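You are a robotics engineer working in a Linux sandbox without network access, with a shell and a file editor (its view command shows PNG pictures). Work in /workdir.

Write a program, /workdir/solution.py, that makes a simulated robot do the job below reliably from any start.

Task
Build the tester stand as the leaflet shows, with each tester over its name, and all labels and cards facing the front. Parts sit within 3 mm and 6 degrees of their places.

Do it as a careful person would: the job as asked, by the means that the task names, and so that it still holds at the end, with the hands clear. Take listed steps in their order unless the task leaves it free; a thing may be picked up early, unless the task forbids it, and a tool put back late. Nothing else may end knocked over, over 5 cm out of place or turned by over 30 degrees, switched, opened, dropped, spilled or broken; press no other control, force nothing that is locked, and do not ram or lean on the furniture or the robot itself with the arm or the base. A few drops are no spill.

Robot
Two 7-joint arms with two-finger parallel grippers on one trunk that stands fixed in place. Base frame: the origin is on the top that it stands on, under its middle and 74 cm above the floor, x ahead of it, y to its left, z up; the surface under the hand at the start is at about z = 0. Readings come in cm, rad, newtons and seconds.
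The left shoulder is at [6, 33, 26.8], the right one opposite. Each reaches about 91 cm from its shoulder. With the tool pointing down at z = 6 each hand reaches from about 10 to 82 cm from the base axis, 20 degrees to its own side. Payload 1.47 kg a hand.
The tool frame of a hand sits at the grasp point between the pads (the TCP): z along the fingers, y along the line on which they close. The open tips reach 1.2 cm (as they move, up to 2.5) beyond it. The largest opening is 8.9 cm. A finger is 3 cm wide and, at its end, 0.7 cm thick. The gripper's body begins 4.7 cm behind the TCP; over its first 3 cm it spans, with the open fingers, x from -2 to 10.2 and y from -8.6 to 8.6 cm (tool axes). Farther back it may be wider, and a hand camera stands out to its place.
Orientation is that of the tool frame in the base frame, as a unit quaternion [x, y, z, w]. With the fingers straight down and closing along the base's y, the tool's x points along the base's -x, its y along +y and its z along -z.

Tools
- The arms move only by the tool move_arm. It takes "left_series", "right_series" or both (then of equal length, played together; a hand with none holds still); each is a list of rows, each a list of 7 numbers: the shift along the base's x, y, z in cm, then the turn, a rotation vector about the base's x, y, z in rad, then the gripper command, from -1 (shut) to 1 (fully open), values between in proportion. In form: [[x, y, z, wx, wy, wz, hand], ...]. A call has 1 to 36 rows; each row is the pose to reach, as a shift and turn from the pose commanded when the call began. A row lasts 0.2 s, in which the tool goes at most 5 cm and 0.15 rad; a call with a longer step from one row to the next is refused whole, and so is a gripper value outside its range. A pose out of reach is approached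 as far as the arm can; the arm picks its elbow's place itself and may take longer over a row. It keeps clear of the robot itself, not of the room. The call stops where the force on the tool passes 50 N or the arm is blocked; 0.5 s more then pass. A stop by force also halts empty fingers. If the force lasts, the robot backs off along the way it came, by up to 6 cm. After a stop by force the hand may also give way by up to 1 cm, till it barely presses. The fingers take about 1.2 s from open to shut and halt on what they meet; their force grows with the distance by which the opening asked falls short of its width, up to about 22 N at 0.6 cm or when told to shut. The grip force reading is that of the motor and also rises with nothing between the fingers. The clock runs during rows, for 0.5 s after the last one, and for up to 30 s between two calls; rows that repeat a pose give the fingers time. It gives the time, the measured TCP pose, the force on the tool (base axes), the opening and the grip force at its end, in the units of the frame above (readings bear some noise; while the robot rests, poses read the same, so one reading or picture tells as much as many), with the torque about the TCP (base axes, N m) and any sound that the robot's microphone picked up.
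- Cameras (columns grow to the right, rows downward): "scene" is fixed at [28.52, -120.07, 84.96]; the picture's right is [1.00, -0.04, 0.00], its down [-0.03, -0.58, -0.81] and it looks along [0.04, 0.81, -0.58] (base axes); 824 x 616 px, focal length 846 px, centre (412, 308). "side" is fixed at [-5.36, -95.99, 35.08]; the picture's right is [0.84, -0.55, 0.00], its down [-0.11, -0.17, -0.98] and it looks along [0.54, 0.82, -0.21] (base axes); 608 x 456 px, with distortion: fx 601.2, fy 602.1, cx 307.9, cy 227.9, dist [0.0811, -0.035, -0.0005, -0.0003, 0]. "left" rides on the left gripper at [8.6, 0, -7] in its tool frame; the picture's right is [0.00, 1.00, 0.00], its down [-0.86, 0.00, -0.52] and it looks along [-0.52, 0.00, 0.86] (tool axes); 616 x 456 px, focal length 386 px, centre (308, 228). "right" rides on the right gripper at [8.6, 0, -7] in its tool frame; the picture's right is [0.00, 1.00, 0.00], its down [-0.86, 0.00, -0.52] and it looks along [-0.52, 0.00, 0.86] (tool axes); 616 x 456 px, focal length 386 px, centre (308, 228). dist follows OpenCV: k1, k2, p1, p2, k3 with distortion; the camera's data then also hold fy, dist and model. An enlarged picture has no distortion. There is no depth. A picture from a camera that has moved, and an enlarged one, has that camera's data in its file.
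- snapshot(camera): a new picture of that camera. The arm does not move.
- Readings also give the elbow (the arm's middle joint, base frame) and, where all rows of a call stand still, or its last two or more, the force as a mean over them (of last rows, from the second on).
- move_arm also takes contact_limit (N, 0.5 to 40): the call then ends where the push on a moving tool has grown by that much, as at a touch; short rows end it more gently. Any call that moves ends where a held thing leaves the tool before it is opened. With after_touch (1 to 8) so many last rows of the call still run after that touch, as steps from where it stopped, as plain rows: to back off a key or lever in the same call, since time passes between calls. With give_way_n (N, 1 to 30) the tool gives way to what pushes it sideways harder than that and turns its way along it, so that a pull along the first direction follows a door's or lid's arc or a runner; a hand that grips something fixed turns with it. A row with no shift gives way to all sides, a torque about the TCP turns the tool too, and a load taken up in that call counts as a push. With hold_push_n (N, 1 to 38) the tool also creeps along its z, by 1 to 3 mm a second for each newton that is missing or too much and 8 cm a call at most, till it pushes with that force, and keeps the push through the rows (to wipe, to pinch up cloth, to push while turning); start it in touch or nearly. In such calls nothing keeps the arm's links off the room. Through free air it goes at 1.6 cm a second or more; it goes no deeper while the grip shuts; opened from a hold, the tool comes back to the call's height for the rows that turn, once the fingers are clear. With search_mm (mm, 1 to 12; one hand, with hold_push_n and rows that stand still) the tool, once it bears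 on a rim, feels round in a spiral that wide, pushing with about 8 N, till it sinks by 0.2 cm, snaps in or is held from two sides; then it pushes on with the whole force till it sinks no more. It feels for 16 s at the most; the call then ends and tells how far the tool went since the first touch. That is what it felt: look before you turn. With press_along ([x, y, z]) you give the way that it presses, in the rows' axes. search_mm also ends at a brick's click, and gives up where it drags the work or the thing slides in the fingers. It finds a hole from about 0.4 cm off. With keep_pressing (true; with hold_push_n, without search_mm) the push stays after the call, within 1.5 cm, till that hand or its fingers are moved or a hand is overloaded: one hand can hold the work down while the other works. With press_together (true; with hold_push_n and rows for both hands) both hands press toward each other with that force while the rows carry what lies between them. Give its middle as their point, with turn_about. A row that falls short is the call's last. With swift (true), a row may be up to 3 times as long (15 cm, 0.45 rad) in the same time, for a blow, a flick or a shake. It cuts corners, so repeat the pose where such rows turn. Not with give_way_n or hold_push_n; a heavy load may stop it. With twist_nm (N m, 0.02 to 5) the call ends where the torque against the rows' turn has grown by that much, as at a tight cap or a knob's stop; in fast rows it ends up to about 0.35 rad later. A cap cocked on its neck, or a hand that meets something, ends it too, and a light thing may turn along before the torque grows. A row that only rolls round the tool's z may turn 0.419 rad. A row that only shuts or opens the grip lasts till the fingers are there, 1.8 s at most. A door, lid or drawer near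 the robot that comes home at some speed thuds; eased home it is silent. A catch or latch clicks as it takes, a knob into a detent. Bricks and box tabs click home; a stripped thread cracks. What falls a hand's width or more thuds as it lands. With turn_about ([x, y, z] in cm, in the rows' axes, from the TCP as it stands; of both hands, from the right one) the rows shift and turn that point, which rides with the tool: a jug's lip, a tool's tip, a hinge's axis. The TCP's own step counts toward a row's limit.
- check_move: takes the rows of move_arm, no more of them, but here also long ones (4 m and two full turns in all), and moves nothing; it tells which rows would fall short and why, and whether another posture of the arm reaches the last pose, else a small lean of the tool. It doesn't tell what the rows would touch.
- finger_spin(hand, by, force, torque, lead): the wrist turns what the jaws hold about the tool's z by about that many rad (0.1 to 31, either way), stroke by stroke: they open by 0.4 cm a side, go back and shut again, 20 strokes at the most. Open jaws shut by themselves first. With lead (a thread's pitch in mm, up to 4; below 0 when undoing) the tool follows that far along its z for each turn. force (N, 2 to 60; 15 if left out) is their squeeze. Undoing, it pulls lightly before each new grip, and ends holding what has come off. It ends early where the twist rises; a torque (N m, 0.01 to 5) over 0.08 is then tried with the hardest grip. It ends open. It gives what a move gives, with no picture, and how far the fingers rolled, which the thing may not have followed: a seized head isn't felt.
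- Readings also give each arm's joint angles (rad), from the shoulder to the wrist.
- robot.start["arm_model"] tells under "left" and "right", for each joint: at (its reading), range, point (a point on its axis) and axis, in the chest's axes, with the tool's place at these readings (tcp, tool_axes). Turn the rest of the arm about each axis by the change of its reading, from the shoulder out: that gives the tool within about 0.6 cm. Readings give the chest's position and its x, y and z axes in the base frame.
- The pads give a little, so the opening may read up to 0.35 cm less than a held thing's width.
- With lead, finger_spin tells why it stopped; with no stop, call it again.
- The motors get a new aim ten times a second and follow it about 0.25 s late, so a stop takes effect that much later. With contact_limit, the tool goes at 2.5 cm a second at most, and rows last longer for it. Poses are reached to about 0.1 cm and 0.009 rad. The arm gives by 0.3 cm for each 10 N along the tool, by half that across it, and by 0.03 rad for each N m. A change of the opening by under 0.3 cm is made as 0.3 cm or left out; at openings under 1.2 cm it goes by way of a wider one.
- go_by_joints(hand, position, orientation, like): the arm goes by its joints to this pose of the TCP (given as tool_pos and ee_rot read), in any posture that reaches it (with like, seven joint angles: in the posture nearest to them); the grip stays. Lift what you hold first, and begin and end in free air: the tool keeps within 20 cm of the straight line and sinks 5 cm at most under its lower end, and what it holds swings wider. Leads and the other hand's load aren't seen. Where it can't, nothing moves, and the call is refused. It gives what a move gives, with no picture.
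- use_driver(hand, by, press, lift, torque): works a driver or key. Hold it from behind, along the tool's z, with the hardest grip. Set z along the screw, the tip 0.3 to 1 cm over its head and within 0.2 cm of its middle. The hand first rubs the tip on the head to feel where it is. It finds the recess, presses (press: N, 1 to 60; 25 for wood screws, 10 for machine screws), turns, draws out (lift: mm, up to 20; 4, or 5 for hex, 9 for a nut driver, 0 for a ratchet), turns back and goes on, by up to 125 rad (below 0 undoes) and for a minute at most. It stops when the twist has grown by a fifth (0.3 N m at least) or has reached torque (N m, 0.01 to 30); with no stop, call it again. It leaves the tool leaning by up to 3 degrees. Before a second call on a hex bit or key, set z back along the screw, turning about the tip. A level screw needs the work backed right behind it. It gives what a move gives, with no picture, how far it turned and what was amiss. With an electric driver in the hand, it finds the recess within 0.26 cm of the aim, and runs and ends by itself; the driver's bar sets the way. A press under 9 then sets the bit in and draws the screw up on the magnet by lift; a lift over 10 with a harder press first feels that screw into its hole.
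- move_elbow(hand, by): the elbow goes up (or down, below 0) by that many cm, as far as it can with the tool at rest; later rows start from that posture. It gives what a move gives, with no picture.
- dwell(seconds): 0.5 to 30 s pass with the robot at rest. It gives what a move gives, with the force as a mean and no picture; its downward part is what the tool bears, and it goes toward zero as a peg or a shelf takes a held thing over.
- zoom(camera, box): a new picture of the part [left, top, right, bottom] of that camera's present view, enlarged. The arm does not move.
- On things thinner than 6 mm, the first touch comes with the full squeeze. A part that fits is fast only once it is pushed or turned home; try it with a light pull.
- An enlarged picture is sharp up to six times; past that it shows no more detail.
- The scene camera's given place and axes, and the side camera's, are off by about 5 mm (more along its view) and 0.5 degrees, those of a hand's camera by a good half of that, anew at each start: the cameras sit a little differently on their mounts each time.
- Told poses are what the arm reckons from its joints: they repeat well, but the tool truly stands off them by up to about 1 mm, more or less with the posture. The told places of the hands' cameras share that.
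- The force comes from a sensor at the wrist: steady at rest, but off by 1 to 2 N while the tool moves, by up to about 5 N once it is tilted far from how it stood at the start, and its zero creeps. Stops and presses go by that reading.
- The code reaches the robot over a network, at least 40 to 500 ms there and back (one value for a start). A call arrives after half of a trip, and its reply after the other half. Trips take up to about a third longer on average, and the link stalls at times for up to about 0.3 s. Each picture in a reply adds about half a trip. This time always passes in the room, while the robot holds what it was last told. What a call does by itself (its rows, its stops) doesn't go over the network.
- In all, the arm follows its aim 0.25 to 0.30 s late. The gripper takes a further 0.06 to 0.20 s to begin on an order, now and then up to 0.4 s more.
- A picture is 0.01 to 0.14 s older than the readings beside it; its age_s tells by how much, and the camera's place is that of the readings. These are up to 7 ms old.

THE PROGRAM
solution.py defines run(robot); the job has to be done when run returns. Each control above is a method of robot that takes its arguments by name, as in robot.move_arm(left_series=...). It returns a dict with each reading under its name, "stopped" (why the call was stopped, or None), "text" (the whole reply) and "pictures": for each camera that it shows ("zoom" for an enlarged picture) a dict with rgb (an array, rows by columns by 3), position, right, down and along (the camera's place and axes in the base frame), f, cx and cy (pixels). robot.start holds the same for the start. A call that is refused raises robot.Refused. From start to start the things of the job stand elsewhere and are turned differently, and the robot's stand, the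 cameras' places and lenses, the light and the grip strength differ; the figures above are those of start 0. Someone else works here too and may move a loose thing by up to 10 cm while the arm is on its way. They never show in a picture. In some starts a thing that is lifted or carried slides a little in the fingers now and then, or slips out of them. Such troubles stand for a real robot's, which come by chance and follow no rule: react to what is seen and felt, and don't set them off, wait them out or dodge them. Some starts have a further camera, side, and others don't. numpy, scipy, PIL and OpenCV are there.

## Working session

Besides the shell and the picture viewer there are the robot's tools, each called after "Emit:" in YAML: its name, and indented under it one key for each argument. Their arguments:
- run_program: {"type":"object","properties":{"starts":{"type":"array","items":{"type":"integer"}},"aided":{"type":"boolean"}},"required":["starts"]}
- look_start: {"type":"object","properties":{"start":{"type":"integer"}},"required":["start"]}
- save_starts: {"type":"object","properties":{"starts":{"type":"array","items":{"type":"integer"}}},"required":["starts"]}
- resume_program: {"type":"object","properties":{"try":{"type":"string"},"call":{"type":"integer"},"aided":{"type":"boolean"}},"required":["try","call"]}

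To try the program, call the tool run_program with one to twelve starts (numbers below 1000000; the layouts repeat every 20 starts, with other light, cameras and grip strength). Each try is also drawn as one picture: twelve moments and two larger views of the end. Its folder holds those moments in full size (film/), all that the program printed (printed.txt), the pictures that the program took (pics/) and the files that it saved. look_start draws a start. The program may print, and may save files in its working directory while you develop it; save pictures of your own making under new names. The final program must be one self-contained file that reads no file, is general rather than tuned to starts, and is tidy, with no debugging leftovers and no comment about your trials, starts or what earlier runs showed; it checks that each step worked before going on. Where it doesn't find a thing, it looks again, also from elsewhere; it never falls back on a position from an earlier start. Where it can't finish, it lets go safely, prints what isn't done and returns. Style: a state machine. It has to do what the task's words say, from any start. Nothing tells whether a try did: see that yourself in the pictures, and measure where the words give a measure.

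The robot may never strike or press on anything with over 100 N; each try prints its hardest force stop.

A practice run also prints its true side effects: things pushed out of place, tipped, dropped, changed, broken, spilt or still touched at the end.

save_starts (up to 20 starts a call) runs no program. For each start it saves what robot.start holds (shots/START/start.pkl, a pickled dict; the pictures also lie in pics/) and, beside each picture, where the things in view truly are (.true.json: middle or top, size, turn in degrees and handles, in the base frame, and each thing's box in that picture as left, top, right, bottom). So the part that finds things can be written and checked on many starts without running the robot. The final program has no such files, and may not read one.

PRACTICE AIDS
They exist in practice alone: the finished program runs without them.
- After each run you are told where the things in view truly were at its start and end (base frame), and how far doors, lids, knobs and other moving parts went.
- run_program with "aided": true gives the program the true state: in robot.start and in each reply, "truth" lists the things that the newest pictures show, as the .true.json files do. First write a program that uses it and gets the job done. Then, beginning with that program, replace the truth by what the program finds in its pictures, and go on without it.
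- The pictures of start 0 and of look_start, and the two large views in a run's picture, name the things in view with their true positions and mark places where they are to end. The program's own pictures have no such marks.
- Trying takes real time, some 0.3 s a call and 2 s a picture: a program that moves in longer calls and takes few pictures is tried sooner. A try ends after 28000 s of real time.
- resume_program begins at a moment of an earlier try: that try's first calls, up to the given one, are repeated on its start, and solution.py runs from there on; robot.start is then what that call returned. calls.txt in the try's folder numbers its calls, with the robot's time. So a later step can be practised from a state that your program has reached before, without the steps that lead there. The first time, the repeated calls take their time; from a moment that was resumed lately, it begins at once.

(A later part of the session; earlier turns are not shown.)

```bash
cd /workdir && cat dev/dv.py dev/plib.py dev/mont.py dev/p4.py && cat v/all.txt | head -60 && ls shots/0 shots/0/pics && python3 -c "
import pickle
s=pickle.load(open('shots/0/start.pkl','rb'))
print(s.keys())
print(s['arm_model'])
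print(s['text'])
"
```

```text
import pickle,sys,os,time
for _f in ('a_geometry','b_shapes','d_fit'): exec(open('/workdir/src/%s.py'%_f).read())
from mont import mont
np.set_printoptions(precision=3,suppress=True,linewidth=170)
def draw(view,things,others=(),scale=1,flip=True,gain=.8):
    im=(255*(view.rgb[:,:,::-1]/255.)**gain).astype('u1')
    if scale!=1: im=cv2.resize(im,None,fx=scale,fy=scale,interpolation=cv2.INTER_CUBIC if scale>1 else cv2.INTER_AREA)
    im=np.ascontiguousarray(im)
    for t in things:
        m=EdgeMatch(view,t,.15,list(things)+list(others))
        if not len(m.local): continue
        close=(m.belief*(np.abs(m.found)<np.maximum(.05*m.scale,1)[:,None])).max(1)
        for p,c in zip((m.pixels+.5)*scale-.5,close):
            cv2.circle(im,(int(p[0]*8),int(p[1]*8)),8,(0,255,0) if c>.4 else (0,0,255),-1,cv2.LINE_AA,3)
    return im[::-1,::-1].copy() if flip else im
def show(T): return '%s yaw %.2f tilt %.2f'%(np.round(T[:3,3],3),heading(T),tilt(T))
def finger_shape(w):
    s=Blocks(); tip=2.45-1.25*(w/8.9)**2.5
    for sg in (-1,1):
        s.add_box((3.1,1.35,4.1),(0,sg*(w/2+.675),tip-4.1))
    return s
def logviews(run,mounts):
    L=pickle.load(open(run+'/log.pkl','rb')); V={}; err={}
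    for e in L:
        st=e['st']; h=e['cam']
        tool=pose(st[h+'_tool_pos'],Rotation.from_quat(st[h+'_ee_rot']).as_matrix())
        V[e['tag']]=View(e['pic'],mounts[h],err.setdefault((h,st['time_s']),Placed()),[Placed(tool,finger_shape(st[h+'_grip_width']))])
    return V
def shapefit(make,p0,thing,views,free,fixed=(),reach=.1,iters=4,others=(),sig=.15,extra=()):
    """alternate pose fit and shape parameter fit (point-to-contour distances)"""
    from scipy.spatial import cKDTree
    p=dict(p0); keys=[k for k in p if k not in fixed]
    for it in range(iters):
        thing.shape=make(p)
        fit(views,[thing,*extra],free,(reach*1.5,reach),others)
        J=[];r=[];W=[]
        shapes=[make({**p,k:p[k]+.01}) for k in keys]
        for v in views:
            m=EdgeMatch(v,thing,reach,[*others,*extra])
            if not len(m.local): continue
            pts,way,tr=m.gaps(np.maximum(.35*m.span,.7))
            sl=np.einsum('ni,nij->nj',m.normal,v.slope(pts))
            eye=carry(inverse(thing.T),v.camera[:3,3]); cols=[]
            for s in shapes:
                q,ac,_=s.contour(eye,v.f); d,i=cKDTree(q).query(m.local)
                dd=dot(q[i]-m.local,ac[i])[:,None]*ac[i]
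                dd[np.linalg.norm(dd,axis=1)>.03]=0
                cols.append(dot(sl,dd@thing.T[:3,:3].T)/.01)
            J.append(np.array(cols).T); r.append(way); W.append(tr*m.weight/(1+(.03*m.scale)**2))
        J=np.vstack(J); r=np.concatenate(r); W=np.concatenate(W)
        A=J.T@(J*W[:,None])+np.eye(len(keys))/sig**2
        d=np.linalg.solve(A,J.T@(W*r)-np.array([p[k]-p0[k] for k in keys])/sig**2)
        for k,x in zip(keys,d): p[k]+=x
    thing.shape=make(p)
    print({k:round(float(v),3) for k,v in p.items()})
    return p
import numpy as np, pickle
from scipy.spatial.transform import Rotation as R
D=R.from_quat([0,1,0,0])
def ori(yaw=0,lean=0,side=0):
    return R.from_euler('z',yaw,degrees=True)*R.from_euler('x',side,degrees=True)*R.from_euler('y',-lean,degrees=True)*D
class P:
    def __init__(s,robot):
        s.r=robot; s.st=robot.start; s.g={'left':1,'right':1}; s.log=[]
        s.cmd={h:(np.array(s.st[h+'_tool_pos']),R.from_quat(s.st[h+'_ee_rot'])) for h in s.g}
        s.truth={}
        for t in s.st.get('truth') or []: s.truth.setdefault(t['name'],[]).append(t)
    def go(s,hand,p=None,rot=None,g=None,hold=0,step=4,**kw):
        p0,r0=s.cmd[hand]
        p=p0 if p is None else np.array(p,float); rot=r0 if rot is None else rot
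        if g is not None: s.g[hand]=g
        d=p-p0; w=(rot*r0.inv()).as_rotvec()
        n=int(max(np.linalg.norm(d)/step,np.linalg.norm(w)/0.13))+1
        rows=[list(d*(i+1)/n)+list(w*(i+1)/n)+[s.g[hand]] for i in range(n)]
        rows+=[rows[-1]]*hold
        s.st=s.r.move_arm(**{hand+'_series':rows},**kw)
        st=s.st
        s.cmd[hand]=(p,rot)
        pm,rm=np.array(st[hand+'_tool_pos']),R.from_quat(st[hand+'_ee_rot'])
        if st['stopped'] or np.linalg.norm(pm-p)>.4: s.cmd[hand]=(pm,rm)
        print(hand,'t',st['time_s'],'pos',pm,'err',np.round(pm-p,2),np.round(np.degrees((rm*rot.inv()).as_rotvec()),1),'F',st[hand+'_contact_force'],'w',st[hand+'_grip_width'],st[hand+'_gripper_force'],'q',st[hand+'_joint angles'],st['stopped'] or '')
        return st
    def snap(s,cam,tag=''):
        r=s.r.snapshot(camera=cam); s.keep(r,cam,cam,tag); return r['pictures'][cam]
    def keep(s,r,key,cam,tag):
        s.log.append(dict(tag=tag,cam=cam,pic=r['pictures'][key],st={k:v for k,v in s.st.items() if k not in('pictures','text')},rk=[k for k in r]))
    def zoom(s,cam,box,tag=''):
        r=s.r.zoom(camera=cam,box=[int(b) for b in box]); s.keep(r,'zoom',cam,tag); return r['pictures']['zoom']
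    def campose(s,cam):
        if cam in('left','right'):
            p=np.array(s.st[cam+'_tool_pos']); r=R.from_quat(s.st[cam+'_ee_rot'])
            return dict(position=p+r.apply([8.6,0,-7]),right=r.apply([0,1,0]),down=r.apply([-.856,0,-.517]),along=r.apply([-.517,0,.856]),f=385.7,cx=308,cy=228,W=616,H=456)
        c=dict(s.r.start['pictures'][cam]); c['H'],c['W']=c['rgb'].shape[:2]; return c
    def zoom_at(s,cam,X,size,tag=''):
        c=s.campose(cam); d=np.array(X)-c['position']; z=d@c['along']
        u=c['cx']+c['f']*(d@c['right'])/z; v=c['cy']+c['f']*(d@c['down'])/z
        w=min(c['W'],c['f']*size/z); h=w*c['H']/c['W']
        l=np.clip(u-w/2,0,c['W']-w); t=np.clip(v-h/2,0,c['H']-h)
        return s.zoom(cam,[l,t,l+w,t+h],tag)
    def look(s,hand,X,dist,rot,up=0):
        a=np.radians(up)
        ray=rot.apply(np.cos(a)*np.array([-.517,0,.856])+np.sin(a)*np.array([.856,0,.517]))
        return s.go(hand,np.array(X)-dist*ray-rot.apply([8.6,0,-7]),rot,hold=1)
    def save(s): pickle.dump(s.log,open('log.pkl','wb'))
import pickle,sys,numpy as np,cv2
def mont(ims,cols,path,labels=None):
    h=max(i.shape[0] for i in ims); w=max(i.shape[1] for i in ims)
    rows=(len(ims)+cols-1)//cols
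    o=np.zeros((rows*h,cols*w,3),'u1')
    for k,i in enumerate(ims):
        y,x=k//cols*h,k%cols*w
        o[y:y+i.shape[0],x:x+i.shape[1]]=i
        if labels: cv2.putText(o,str(labels[k]),(x+4,y+14),0,.5,(0,255,255),1)
    cv2.imwrite(path,o)
if __name__=='__main__':
    L={e['tag']:e for e in pickle.load(open(sys.argv[1]+'/log.pkl','rb'))}
    tags=sys.argv[3:]
    mont([(255*(L[t]['pic']['rgb'][::-1,::-1,::-1]/255.)**.8).astype('u1') for t in tags],int(sys.argv[2]),'v/a.png',tags)
def run(robot):
    p=P(robot)
    c=robot.start['pictures']['side']['position']
    X=np.array([42,0,27.])
    az=np.degrees(np.arctan2(X[1]-c[1],X[0]-c[0]))
    p.go('right',[40,-30,55],ori())
    p.go('right',[25,-55,58],ori(-40))
    p.go('left',X,ori(az),hold=1)
    for w in (8.9,6.6,5,3,1.3,0):
        p.go('left',g=w/8.9*2-1,hold=5)
        p.zoom_at('side',X+[0,0,7],28,'gx_%s'%w)
    p.go('left',X,ori(az+90),hold=1)
    p.zoom_at('side',X+[0,0,12],45,'gy')
    p.go('left',X,ori(az+180),hold=1)
    p.zoom_at('side',X+[0,0,12],45,'gx2')
    p.save()
--- 0
   baby t-shirt [54.1, 3.0, 3.8] None None 
   card board [31.2, 28.9, 1.9] [20.0, 17.0, 3.8] -93.0 
   foot talc tester [36.3, -19.0, 4.8] [4.3, 2.6, 8.4] -90.0 
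   grooved post [30.3, 22.4, 5.8] [1.6, 1.4, 10.0] -93.0 
   grooved post [31.0, 35.4, 5.8] [1.6, 1.4, 10.0] -93.0 
   hand lotion tester [26.7, -28.3, 5.4] [3.9, 2.2, 9.6] -90.0 
   header card [37.3, 28.5, 9.3] [17.6, 0.3, 17.0] -93.0 
   linen basket [53.5, 4.0, 3.5] [30.0, 23.0, 7.0] -90.0 
   night lotion tester [36.3, -28.3, 5.9] [4.1, 2.5, 10.6] -90.0 
   plinth [25.0, -17.7, 2.2] [5.8, 4.4, 3.2] -179.0 
   price ticket [25.4, 29.2, 2.7] [7.0, 0.2, 3.8] -93.0 
   tester board [31.5, -23.5, 0.3] [18.0, 17.0, 0.6] -90.0 
   tester stand [27.4, -1.3, 1.2] [22.4, 11.2, 2.4] -88.0 
   tester stand leaflet [60.8, -35.9, 13.3] [42.0, 19.3, 26.5] -92.0 
--- 1
   baby t-shirt [49.1, -2.0, 3.8] None None 
   card board [25.9, 21.9, 1.9] [20.0, 17.0, 3.8] -86.0 
   foot talc tester [33.3, -26.7, 4.8] [4.3, 2.6, 8.4] 39.0 
   grooved post [25.0, 28.4, 5.8] [1.6, 1.4, 10.0] -86.0 
   grooved post [25.9, 15.4, 5.8] [1.6, 1.4, 10.0] -86.0 
   hand lotion tester [22.5, -35.3, 5.4] [3.9, 2.2, 9.6] 165.0 
   header card [32.1, 22.3, 9.3] [17.6, 0.3, 17.0] -86.0 
   linen basket [48.5, -1.0, 3.5] [30.0, 23.0, 7.0] -90.0 
   night lotion tester [31.3, -33.3, 5.9] [4.1, 2.5, 10.6] -90.0 
   plinth [18.9, -27.2, 2.2] [5.8, 4.4, 3.2] 5.0 
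   price ticket [20.1, 21.5, 2.7] [7.0, 0.2, 3.8] -86.0 
   tester board [26.5, -28.5, 0.3] [18.0, 17.0, 0.6] -90.0 
   tester stand [22.7, -5.2, 1.2] [22.4, 11.2, 2.4] -97.0 
   tester stand leaflet [51.7, -41.4, 13.3] [42.0, 19.3, 26.5] -92.0 
--- 2
   baby t-shirt [54.1, 7.9, 3.8] None None 
   card board [30.8, 32.7, 1.9] [20.0, 17.0, 3.8] -87.0 
   foot talc tester [32.8, -13.6, 4.8] [4.3, 2.6, 8.4] -79.0 
   grooved post [29.9, 39.1, 5.8] [1.6, 1.4, 10.0] -87.0 
   grooved post [30.6, 26.2, 5.8] [1.6, 1.4, 10.0] -87.0 
   hand lotion tester [25.1, -24.5, 5.4] [3.9, 2.2, 9.6] -79.0 
   header card [37.0, 33.0, 9.3] [17.6, 0.3, 17.0] -87.0 
   linen basket [53.5, 9.0, 3.5] [30.0, 23.0, 7.0] -90.0 
   night lotion tester [34.5, -22.8, 5.9] [4.1, 2.5, 10.6] -79.0 
   plinth [23.9, -11.8, 2.2] [5.8, 4.4, 3.2] -4.0 
   price ticket [25.0, 32.4, 2.7] [7.0, 0.2, 3.8] -87.0 
   tester board [28.9, -18.9, 0.3] [18.0, 17.0, 0.6] -79.0 
   tester stand [33.0, 6.6, 1.2] [22.4, 11.2, 2.4] -95.0 
   tester stand leaflet [51.6, -33.2, 13.3] [42.0, 19.3, 26.5] -92.0 
--- 3
   baby t-shirt [49.1, 3.0, 3.8] None None 
   card board [25.8, 28.5, 1.9] [20.0, 17.0, 3.8] -96.0 
   foot talc tester [33.7, -15.7, 4.8] [4.3, 2.6, 8.4] 146.0 
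   grooved post [24.6, 22.1, 5.8] [1.6, 1.4, 10.0] -96.0 
   grooved post [26.1, 35.0, 5.8] [1.6, 1.4, 10.0] -96.0 
   hand lotion tester [22.1, -26.8, 5.4] [3.9, 2.2, 9.6] -90.0 
   header card [32.0, 27.8, 9.3] [17.6, 0.3, 17.0] -96.0 
   linen basket [48.5, 4.0, 3.5] [30.0, 23.0, 7.0] -90.0 
   night lotion tester [31.7, -26.7, 5.9] [4.1, 2.5, 10.6] -90.0 
   plinth [22.9, -18.3, 2.2] [5.8, 4.4, 3.2] -95.0 
   price ticket [20.1, 29.1, 2.7] [7.0, 0.2, 3.8] -96.0 
   tester board [26.9, -21.9, 0.3] [18.0, 17.0, 0.6] -90.0 
   tester stand [25.7, 0.7, 1.2] [22.4, 11.2, 2.4] -93.0 
   tester stand leaflet [53.0, -38.6, 13.3] [42.0, 19.3, 26.5] -99.0 
shots/0:
pics
start.pkl

shots/0/pics:
000_left.json
000_left.png
000_left.true.json
000_right.json
000_right.png
000_right.true.json
000_scene.json
000_scene.png
000_scene.true.json
000_side.json
000_side.png
000_side.true.json
dict_keys(['stopped', 'text', 'time_s', 'left_tool_pos', 'left_ee_rot', 'left_contact_force', 'left_torque', 'left_grip_width', 'left_gripper_force', 'left_joint angles', 'left_elbow', 'right_tool_pos', 'right_ee_rot', 'right_contact_force', 'right_torque', 'right_grip_width', 'right_gripper_force', 'right_joint angles', 'right_elbow', 'chest position', 'chest axes', 'pictures', 'arm_model'])
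{'left': {'at': [1.42052, -0.58503, -0.80652, 2.05931, -0.41137, 1.51687, -2.41327], 'range': [[-3.05433, 3.05433], [-2.02458, 2.05949], [-3.05433, 3.05433], [-0.05236, 3.15905], [-3.05433, 3.05433], [-1.65806, 3.10669], [-3.05433, 3.05433]], 'point': [[6.0, 33.0, 0.0], [6.0, 33.0, 0.0], [3.58, 49.0, 24.43], [7.78, 46.57, 26.44], [35.65, 25.86, 31.69], [35.65, 25.86, 31.69], [41.33, 20.81, 21.99]], 'axis': [[0.0, 0.0, -1.0], [0.9887, 0.1497, 0.0], [0.0827, -0.546, -0.8337], [0.5941, 0.6987, -0.3986], [-0.7453, 0.6645, 0.0539], [0.6655, 0.7464, 0.0007], [-0.0005, -0.0005, 1.0]], 'slides': [False, False, False, False, False, False, False], 'tcp': [41.33, 20.82, 7.01], 'tool_axes': [[-1.0, -0.0002, -0.0005], [-0.0002, 1.0, 0.0005], [0.0005, 0.0005, -1.0]]}, 'right': {'at': [1.37026, -0.4105, -0.83217, 2.1574, -0.31294, 1.28264, -2.46929], 'range': [[-3.05433, 3.05433], [-2.02458, 2.05949], [-3.05433, 3.05433], [-0.05236, 3.15905], [-3.05433, 3.05433], [-1.65806, 3.10669], [-3.05433, 3.05433]], 'point': [[6.0, -33.0, 0.0], [6.0, -33.0, 0.0], [3.67, -44.46, 26.87], [8.12, -42.06, 28.28], [36.93, -22.15, 25.63], [36.93, -22.15, 25.63], [42.87, -17.41, 15.94]], 'axis': [[0.0, 0.0, 1.0], [-0.98, 0.1991, 0.0], [-0.0795, -0.3911, 0.9169], [-0.5248, 0.7985, 0.2951], [0.7499, 0.5977, -0.2837], [-0.6233, 0.782, -0.0001], [0.0005, 0.0003, -1.0]], 'slides': [False, False, False, False, False, False, False], 'tcp': [42.88, -17.4, 0.96], 'tool_axes': [[-1.0, -0.0007, -0.0005], [-0.0007, 1.0, 0.0003], [0.0005, 0.0003, -1.0]]}}
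time_s: 0.0
left_tool_pos: [41.33, 20.83, 33.8]
left_ee_rot: [0.0, 1.0, 0.0, 0.0]
left_contact_force: [0.0, 0.0, 0.0]
left_torque: [0.0, 0.0, 0.0]
left_grip_width: 8.88
left_gripper_force: 0.1
left_joint angles: [1.421, -0.585, -0.806, 2.059, -0.412, 1.517, -2.414]
left_elbow: [7.78, 46.61, 53.19]
right_tool_pos: [42.91, -17.37, 27.73]
right_ee_rot: [-0.001, 1.0, 0.0, 0.0]
right_contact_force: [0.0, 0.0, 0.0]
right_torque: [0.0, 0.0, 0.0]
right_grip_width: 8.88
right_gripper_force: 0.1
right_joint angles: [1.37, -0.41, -0.833, 2.157, -0.312, 1.283, -2.47]
right_elbow: [8.09, -42.1, 55.1]
chest position: [0.01, -0.0, 26.79]
chest axes: [[1.0, 0.0004, 0.0], [-0.0004, 1.0, 0.0], [0.0, 0.0, 1.0]]
```

View /workdir/start0/pics/000_scene.png

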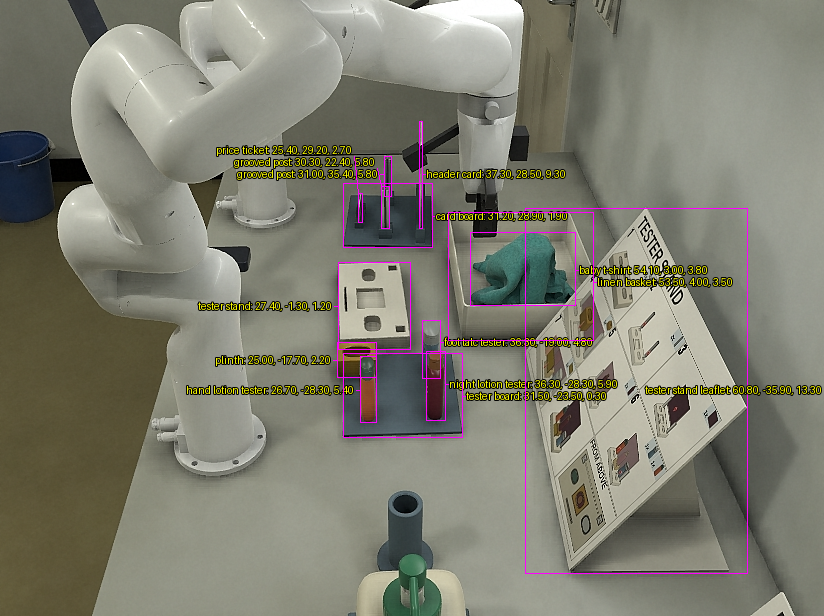

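```bash
cd /workdir && ls runs runs/005_start0 && ls runs/005_start0/pics | head -12 && cat runs/005_start0/pics/$(ls runs/005_start0/pics | grep json | sed -n 6p) && head -20 runs/005_start0/calls.txt | cut -c1-250 && cat shots/0/pics/000_right.true.json | head -50; cat dev/m1.py; df -h /workdir | tail -1
```

```text
runs:
002_start0
003_start0
004_start0
005_start0
006_start0

runs/005_start0:
calls.txt
film
film.png
log.pkl
pics
printed.txt
solution.py
000_left.json
000_left.png
000_right.json
000_right.png
000_scene.json
000_scene.png
000_side.json
000_side.png
009_zoom.json
009_zoom.png
012_zoom.json
012_zoom.png
{"position": [9.65, -1.42, 22.71], "right": [-0.0018, 1.0, 0.0053], "down": [0.6928, -0.0025, 0.7211], "along": [0.7211, 0.0049, -0.6928], "f": 637.0, "cx": 308.8, "cy": 285.8, "age_s": 0.029}1 0.1 s check_move
2 0.3 s check_move
3 0.5 s check_move
4 0.7 s check_move
5 0.8 s check_move
6 1.0 s check_move
7 2.7 s move_arm
8 4.8 s move_arm
9 5.0 s zoom
10 6.9 s move_arm
11 7.1 s zoom
12 10.1 s move_arm
13 10.2 s zoom
14 15.4 s move_arm
15 15.6 s zoom
16 18.2 s move_arm
17 18.4 s zoom
18 18.6 s zoom
19 18.9 s zoom
20 19.1 s zoom
{"time_s": 0.0, "things": [{"name": "tester stand", "centre": [27.4, -1.3, 1.2], "size": [22.4, 11.2, 2.4], "yaw": -88.0, "tilt": 0, "foot_top_z": [0.0, 2.4]}, {"name": "plinth", "centre": [25.0, -17.7, 2.2], "size": [5.8, 4.4, 3.2], "yaw": -179.0, "tilt": 0, "foot_top_z": [0.6, 3.8]}, {"name": "night lotion tester", "centre": [36.3, -28.3, 5.9], "size": [4.1, 2.5, 10.6], "yaw": -90.0, "tilt": 0, "foot_top_z": [0.6, 11.2], "box": [93, 6, 194, 57]}, {"name": "hand lotion tester", "centre": [26.7, -28.3, 5.4], "size": [3.9, 2.2, 9.6], "yaw": -90.0, "tilt": 0, "foot_top_z": [0.6, 10.3]}, {"name": "foot talc tester", "centre": [36.3, -19.0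, 4.8], "size": [4.3, 2.6, 8.4], "yaw": -90.0, "tilt": 0, "foot_top_z": [0.6, 9.0], "box": [249, 5, 317, 56]}, {"name": "grooved post", "centre": [31.0, 35.4, 5.8], "size": [1.6, 1.4, 10.0], "yaw": -93.0, "tilt": 0, "foot_top_z": [0.8, 10.8]}, {"name": "grooved post", "centre": [30.3, 22.4, 5.8], "size": [1.6, 1.4, 10.0], "yaw": -93.0, "tilt": 0, "foot_top_z": [0.8, 10.8]}, {"name": "header card", "centre": [37.3, 28.5, 9.3], "size": [17.6, 0.3, 17.0], "yaw": -93.0, "tilt": 0, "foot_top_z": [0.8, 17.8]}, {"name": "price ticket", "centre": [25.4, 29.2, 2.7], "size": [7.0, 0.2, 3.8], "yaw": -93.0, "tilt": 0, "foot_top_z": [0.8, 4.6]}, {"name": "tester board", "centre": [31.5, -23.5, 0.3], "size": [18.0, 17.0, 0.6], "yaw": -90.0, "tilt": 0, "foot_top_z": [0.0, 0.6], "box": [112, 0, 347, 74]}, {"name": "tester stand leaflet", "centre": [60.8, -35.9, 13.3], "size": [42.0, 19.3, 26.5], "yaw": -92.0, "tilt": 0, "foot_top_z": [0.0, 26.5], "box": [0, 191, 344, 456]}, {"name": "baby t-shirt", "centre": [54.1, 3.0, 3.8], "corners": [[45.1, -2.0, 1.8], [61.8, -2.6, 2.4], [62.2, 7.5, 1.1], [48.9, 12.8, 1.7]], "top_z": 11.6, "own_corners": [[49.3, -0.6, 0.6], [52.6, 0.8, 0.6], [62.3, -2.1, 1.1], [50.5, 12.2, 0.5]], "lies_open": 0.24, "neck": [62.2, 7.5, 1.1], "box": [432, 127, 616, 318]}, {"name": "card board", "centre": [31.2, 28.9, 1.9], "size": [20.0, 17.0, 3.8], "yaw": -93.0, "tilt": 0, "foot_top_z": [0.0, 3.8]}, {"name": "linen basket", "centre": [53.5, 4.0, 3.5], "size": [30.0, 23.0, 7.0], "yaw": -90.0, "tilt": 0, "foot_top_z": [0.0, 7.0], "box": [365, 96, 616, 342]}]}from dv import *
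M={'left':Placed(),'right':Placed()}
V=logviews('runs/004_start0',M)
def make(p):
    s=Blocks().add_box((p['W'],p['D'],2.4),radius=p['r'],foot_weight=0.1)
    for sg in (-1,1): s.add_square_hole((sg*p['su'],p['sv'],2.4),(p['sw'],p['sd']),p['sc'])
    s.add_square_hole((0,p['rv'],2.4),(p['rw'],p['rd']),p['rc'])
    s.add_square_hole((0,p['tv'],2.4),(p['tw'],p['td']),p['tc'])
    s.add_oval_hole((-p['lu'],p['lv'],2.4),(p['lw'],p['ld']),p['lp'],p['pc'])
    s.add_oval_hole((p['fu'],p['fv'],2.4),(p['fw'],p['fd']),p['fp'],p['pc'])
    return s
p=dict(W=22.4,D=11.2,r=.12,su=9.2,sv=4.24,sw=1.68,sd=1.48,sc=.1,rv=-.2,rw=5.95,rd=4.55,rc=.1,tv=-4.4,tw=7.2,td=.32,tc=.12,lu=7.2,lv=-.2,lw=4.12,ld=2.38,lp=2.6,fu=7.2,fv=-.2,fw=4.45,fd=2.7,fp=3.,pc=.1)
S=Placed(pose((27.75,-1.25,0))@spin(EZ,-87.6),make(p))
vs=[v for k,v in V.items() if k.startswith('stand')]
full=[V['stand%d'%i] for i in range(5)]
t=time.time()
e=fit(full,[S],{S:[2,2,.02,.02,.02,3],M['left']:[.3,.3,.3,.3,.3,.3]},(1.2,.8,.5,.3,.15))
print(time.time()-t,show(S.T),step_between(np.eye(4),M['left'].T),e[S],e[M['left']],[round(support([v],S),2) for v in vs])
errs={v.error:([.05,.05,.05,.05,.05,.05],v.told) for v in full}
e=fit(vs,[S],{S:[2,2,.02,.02,.02,3],M['left']:[.3,.3,.3,.3,.3,.3],**errs},(.2,.1))
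print(time.time()-t,show(S.T),step_between(np.eye(4),M['left'].T),e[S],e[M['left']],[round(support([v],S),2) for v in vs])
p=shapefit(make,p,S,vs,{S:[2,2,.02,.02,.02,3],M['left']:[.3,.3,.3,.3,.3,.3],**errs},fixed=('W','D'),iters=6)
print(show(S.T),step_between(np.eye(4),M['left'].T),[round(support([v],S),2) for v in vs])
for v in full: print(step_between(v.told,v.error.T@v.told)*[1,1,1,57,57,57])
pickle.dump(M['left'].T,open('dev/ml0.pkl','wb'))
mont([draw(V[k],[S]) for k in ('stand1','stand1_0','stand1_1','stand3_2')],2,'v/a.png')
V2=logviews('runs/005_start0',M)
vs2=[V2['stand%d'%i] for i in range(4)]
S2=Placed(S.T.copy(),S.shape)
fit(vs2,[S2],{S2:[2,2,.1,.02,.02,3],M['right']:[.3,.3,.3,.3,.3,.3]},(1.2,.8,.5,.3,.15))
fit(vs2,[S2],{S2:[2,2,.1,.02,.02,3],M['right']:[.3,.3,.3,.3,.3,.3],**{v.error:([.05]*6,v.told) for v in vs2}},(.15,.1))
print(show(S2.T),step_between(np.eye(4),M['right'].T),[round(support([v],S2),2) for v in vs2])
pickle.dump({h:M[h].T for h in M},open('dev/m0.pkl','wb'))
/dev/vda        252G  1.7G   80G   2% /
```

```bash
cd /workdir && cat dev/p2.py dev/p3.py; python3 - <<'E'
import re
txt=open('v/all.txt').read().split('--- ')[1:]
for b in txt:
    L=b.strip().split('\n'); o=[L[0]]
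    for l in L[1:]:
        m=re.match(r'\s*(.*?) \[(.*?)\] .* (\S+) *$',l)
        n=m.group(1)
        if n in('tester stand','plinth','foot talc tester','hand lotion tester','night lotion tester','card board','tester board'):
            c=[float(x) for x in m.group(2).split(',')]
            o.append('%s(%.0f,%.0f,%s)'%(''.join(w[0] for w in n.split()),c[0],c[1],m.group(3)[:-2]))
    print(' '.join(o))
E
```

```text
def run(robot):
    p=P(robot)
    T=p.truth
    S=np.array(T['tester stand'][0]['centre'])+[0,0,1.2]; a=np.radians(T['tester stand'][0]['yaw'])
    U=np.array([np.cos(a),np.sin(a),0]); V=np.array([-np.sin(a),np.cos(a),0])
    p.go('right',[35,-35,32],ori())
    p.go('left',[33,20,32],ori())
    for i,(yaw,lean,d) in enumerate([(0,-20,27),(0,0,27),(0,25,27),(80,0,27),(-80,0,27)]):
        p.look('left',S,d,ori(yaw,lean),up=5)
        p.snap('left','stand%d'%i)
        for j,(u,v) in enumerate([(-7,1),(0,-1.5),(7,1)]):
            p.zoom_at('left',S+u*U+v*V,12,'stand%d_%d'%(i,j))
    C=np.array([31,29,5.])
    p.go('left',[24,10,30],ori())
    for i,(yaw,lean,d) in enumerate([(0,0,33),(0,20,30),(70,0,33),(-70,0,33)]):
        p.look('left',C,d,ori(yaw,lean),up=5)
        p.snap('left','card%d'%i)
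        p.zoom_at('left',np.array(T['grooved post'][1]['centre'])+[0,0,5],6,'card%d_posttop'%i)
        p.zoom_at('left',np.array(T['grooved post'][1]['centre']),16,'card%d_post'%i)
        p.zoom_at('left',np.array(T['price ticket'][0]['centre']),11,'card%d_ticket'%i)
    p.go('left',[33,30,35],ori())
    C=np.array([31,-23,5.])
    for i,(yaw,lean,d) in enumerate([(0,25,28),(0,-25,28),(-85,20,28),(-170,0,30)]):
        p.look('right',C,d,ori(yaw,lean),up=5)
        p.snap('right','t%d'%i)
        for n in ('night lotion tester','hand lotion tester','foot talc tester','plinth'):
            p.zoom_at('right',np.array(T[n][0]['centre']),16 if n!='plinth' else 10,'t%d_%s'%(i,n.split()[0]))
    p.save()
def run(robot):
    p=P(robot)
    T=p.truth
    for rows in ([[0,0,-5,0,0,0,1]],[[-26,-12,-10,0,0,0,1],[-26,-12,-18,0,0,0,1],[0,0,0,0,0,0,1]],[[0,0,0,0,0,1.5,1],[0,0,0,0,0,3,1],[0,0,0,0,0,4.5,1]],[[0,0,0,0,0,-1.5,1],[0,0,0,0,0,-3,1],[0,0,0,0,0,-4.5,1]],[[0,35,0,0,0,0,1]],[[-41,17,-15,0,0,0,1]]):
        r=robot.check_move(right_series=rows); print('CM',{k:v for k,v in r.items() if k!='truth'})
    S=np.array(T['tester stand'][0]['centre'])+[0,0,1.2]
    p.go('left',[35,38,35],ori())
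    for i,(yaw,lean,d) in enumerate([(0,-20,27),(0,15,27),(70,0,27),(-80,0,27)]):
        p.look('right',S,d,ori(yaw,lean),up=5)
        p.zoom_at('right',S,26,'stand%d'%i)
    C=np.array([31,-23,5.])
    for i,(yaw,lean,d) in enumerate([(-130,30,32),(-90,35,32),(-50,35,32),(-15,30,28),(45,25,30),(90,30,32)]):
        p.look('right',C,d,ori(yaw,lean),up=5)
        for n in ('night lotion tester','hand lotion tester','foot talc tester','plinth'):
            p.zoom_at('right',np.array(T[n][0]['centre']),16 if n!='plinth' else 10,'t%d_%s'%(i,n.split()[0]))
    p.go('right',[30,-15,25],ori(0,15),hold=2)
    for d in ([0,0,0],[.03,0,0],[.06,0,0],[.06,.03,0],[.06,.06,0],[.06,.06,.03],[0,0,0],[.2,.2,.2],[0,0,0]):
        p.go('right',np.array([30,-15,25])+d,hold=1)
        c=p.zoom('right',[0,0,100,74]); print('   cam',c['position'],c['along'],c['right'])
    for d in (.1,.2,.3,.2,0):
        p.go('right',rot=ori(0,15+d),hold=1)
        c=p.zoom('right',[0,0,100,74]); print('   cam',c['position'],c['along'],c['right'])
    p.log=[e for e in p.log if e['tag']]
    p.save()
0 cb(31,29,-93) ftt(36,-19,-90) hlt(27,-28,-90) nlt(36,-28,-90) p(25,-18,-179) tb(32,-24,-90) ts(27,-1,-88)
1 cb(26,22,-86) ftt(33,-27,39) hlt(22,-35,165) nlt(31,-33,-90) p(19,-27,5) tb(26,-28,-90) ts(23,-5,-97)
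2 cb(31,33,-87) ftt(33,-14,-79) hlt(25,-24,-79) nlt(34,-23,-79) p(24,-12,-4) tb(29,-19,-79) ts(33,7,-95)
3 cb(26,28,-96) ftt(34,-16,146) hlt(22,-27,-90) nlt(32,-27,-90) p(23,-18,-95) tb(27,-22,-90) ts(26,1,-93)
4 cb(27,23,-90) ftt(30,-22,-94) hlt(20,-31,-94) nlt(29,-32,-94) tb(25,-27,-94) ts(23,-3,-78)
5 cb(26,36,-90) ftt(30,-7,-85) hlt(22,-18,-85) nlt(32,-15,87) p(22,-5,-148) tb(26,-12,-85) ts(23,14,-89)
6 cb(22,26,-90) ftt(26,-19,-90) hlt(17,-28,-90) nlt(26,-28,-90) p(20,-19,-32) tb(22,-24,-90) ts(19,1,-97)
7 cb(26,26,-90) ftt(30,-19,-98) hlt(19,-27,-98) nlt(28,-29,-2) p(18,-18,-178) tb(25,-22,-98) ts(26,3,-79)
8 cb(31,31,-88) ftt(32,-15,-91) hlt(26,-25,78) nlt(32,-26,-43) p(27,-14,-113) tb(28,-19,-91) ts(33,8,-88)
9 cb(26,25,-92) ftt(29,-20,-91) hlt(19,-29,-91) nlt(29,-29,-91) p(23,-18,-49) tb(24,-24,-91) ts(25,0,-97)
10 cb(31,20,-89) ftt(34,-28,-7) hlt(27,-38,-90) nlt(36,-39,-166) p(23,-30,-179) tb(32,-34,-90) ts(27,-8,-93)
11 cb(26,22,-90) ftt(30,-24,-75) hlt(23,-35,-75) nlt(31,-32,45) p(24,-23,-56) tb(26,-29,-75) ts(23,-4,-76)
12 cb(32,22,-90) ftt(36,-23,-97) hlt(26,-31,-97) nlt(34,-30,-22) p(29,-23,5) tb(31,-27,-97) ts(32,-3,-89)
13 cb(26,27,-91) ftt(32,-20,-142) hlt(24,-29,-101) nlt(30,-28,-96) p(17,-15,) tb(26,-23,-96) ts(26,2,-92)
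14 cb(26,26,-96) ftt(30,-19,-79) hlt(26,-31,-136) nlt(32,-28,-79) p(19,-18,-124) tb(26,-24,-79) ts(24,0,-100)
15 cb(26,19,-90) ftt(31,-29,-89) hlt(24,-38,135) nlt(31,-36,-33) p(17,-27,) tb(27,-34,-89) ts(27,-9,-86)
16 cb(32,32,-90) ftt(34,-15,45) hlt(29,-24,79) nlt(36,-23,-90) p(23,-17,) tb(32,-18,-90) ts(28,5,-79)
17 cb(27,26,-91) ftt(28,-18,77) hlt(20,-28,-89) nlt(28,-29,-121) p(21,-16,-116) tb(25,-23,-89) ts(23,2,-84)
18 cb(31,24,-92) ftt(36,-23,-86) hlt(27,-33,-86) nlt(37,-32,-86) p(30,-24,1) tb(32,-28,-86) ts(29,-3,-85)
19 cb(26,26,-90) ftt(29,-18,-88) hlt(19,-29,152) nlt(30,-28,-88) p(18,-17,-155) tb(25,-23,-88) ts(28,0,-86)
```

```bash
cd /workdir && python3 - <<'E'
import json,numpy as np,glob
def corners(t):
    a=np.radians(t['yaw']); u=np.array([np.cos(a),np.sin(a)]); v=np.array([-u[1],u[0]])
    return np.array([np.array(t['centre'][:2])+i*u*t['size'][0]/2+j*v*t['size'][1]/2 for i in(-1,1) for j in(-1,1)])
for s in range(20):
    T={}
    for f in glob.glob(f'shots/{s}/pics/*.true.json'):
        for t in json.load(open(f))['things']: T[t['name']]=t
    tb,st,cb=corners(T['tester board']),corners(T['tester stand']),corners(T['card board'])
    lf,bk=corners(T['tester stand leaflet']),corners(T['linen basket'])
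    print(s,'back tb %.1f st %.1f cb %.1f'%(tb[:,0].max(),st[:,0].max(),cb[:,0].max()),'leaf front',np.round(lf[[0,2]],1).tolist(),'basket x %.1f y %.1f..%.1f'%(bk[:,0].min(),bk[:,1].min(),bk[:,1].max()),'shirt',T.get('baby t-shirt',{}).get('top_z'), [n for n in T if n not in ('tester board','tester stand','card board','tester stand leaflet','linen basket','baby t-shirt','grooved post','plinth','header card','price ticket') and 'tester' not in n])
E
```

```text
0 back tb 40.0 st 33.4 cb 40.2 leaf front [[51.9, -14.6], [50.4, -56.6]] basket x 42.0 y -11.0..19.0 shirt 11.6 []
1 back tb 35.0 st 29.6 cb 35.1 leaf front [[42.8, -20.1], [41.3, -62.1]] basket x 37.0 y -16.0..14.0 shirt 11.6 []
2 back tb 39.0 st 39.6 cb 39.8 leaf front [[42.7, -11.9], [41.2, -53.9]] basket x 42.0 y -6.0..24.0 shirt 11.6 []
3 back tb 35.4 st 31.9 cb 35.3 leaf front [[46.8, -16.3], [40.2, -57.8]] basket x 37.0 y -11.0..19.0 shirt 11.6 []
4 back tb 34.0 st 30.4 cb 35.2 leaf front [[40.9, -17.7], [35.8, -59.4]] basket x 37.0 y -16.0..14.0 shirt 11.6 []
5 back tb 35.4 st 29.2 cb 35.0 leaf front [[46.9, -3.1], [43.3, -45.0]] basket x 37.0 y -1.0..29.0 shirt 11.6 []
6 back tb 30.0 st 25.8 cb 30.0 leaf front [[36.4, -18.5], [41.5, -60.2]] basket x 32.0 y -11.0..19.0 shirt 11.6 []
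7 back tb 34.6 st 33.7 cb 35.0 leaf front [[40.7, -18.9], [48.7, -60.2]] basket x 37.0 y -11.0..19.0 shirt 11.6 []
8 back tb 36.3 st 39.4 cb 39.6 leaf front [[45.0, -13.3], [49.4, -55.1]] basket x 42.0 y -6.0..24.0 shirt 11.6 []
9 back tb 32.6 st 31.9 cb 35.3 leaf front [[38.2, -18.9], [47.6, -59.8]] basket x 37.0 y -11.0..19.0 shirt 11.6 []
10 back tb 40.0 st 33.3 cb 39.7 leaf front [[47.0, -24.5], [49.9, -66.4]] basket x 42.0 y -21.0..9.0 shirt 11.6 []
11 back tb 37.0 st 31.5 cb 35.0 leaf front [[41.4, -20.2], [44.3, -62.1]] basket x 37.0 y -16.0..14.0 shirt 11.6 []
12 back tb 40.4 st 37.5 cb 40.0 leaf front [[42.8, -22.1], [50.1, -63.5]] basket x 42.0 y -16.0..14.0 shirt 11.6 []
13 back tb 35.3 st 32.5 cb 35.1 leaf front [[40.4, -18.7], [39.7, -60.7]] basket x 37.0 y -11.0..19.0 shirt 11.6 []
14 back tb 36.0 st 31.5 cb 35.5 leaf front [[38.5, -16.8], [45.8, -58.2]] basket x 37.0 y -11.0..19.0 shirt 11.6 []
15 back tb 35.4 st 33.5 cb 34.2 leaf front [[44.6, -22.9], [38.0, -64.4]] basket x 37.0 y -21.0..9.0 shirt 11.6 []
16 back tb 40.0 st 36.1 cb 40.0 leaf front [[51.4, -9.1], [42.7, -50.1]] basket x 42.0 y -6.0..24.0 shirt 11.6 []
17 back tb 33.3 st 29.3 cb 35.3 leaf front [[39.8, -18.3], [48.5, -59.3]] basket x 37.0 y -11.0..19.0 shirt 11.6 []
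18 back tb 40.8 st 35.9 cb 40.0 leaf front [[46.4, -20.5], [52.3, -62.1]] basket x 42.0 y -16.0..14.0 shirt 11.6 []
19 back tb 33.5 st 34.7 cb 35.0 leaf front [[39.2, -16.4], [42.8, -58.3]] basket x 37.0 y -11.0..19.0 shirt 11.6 []
```

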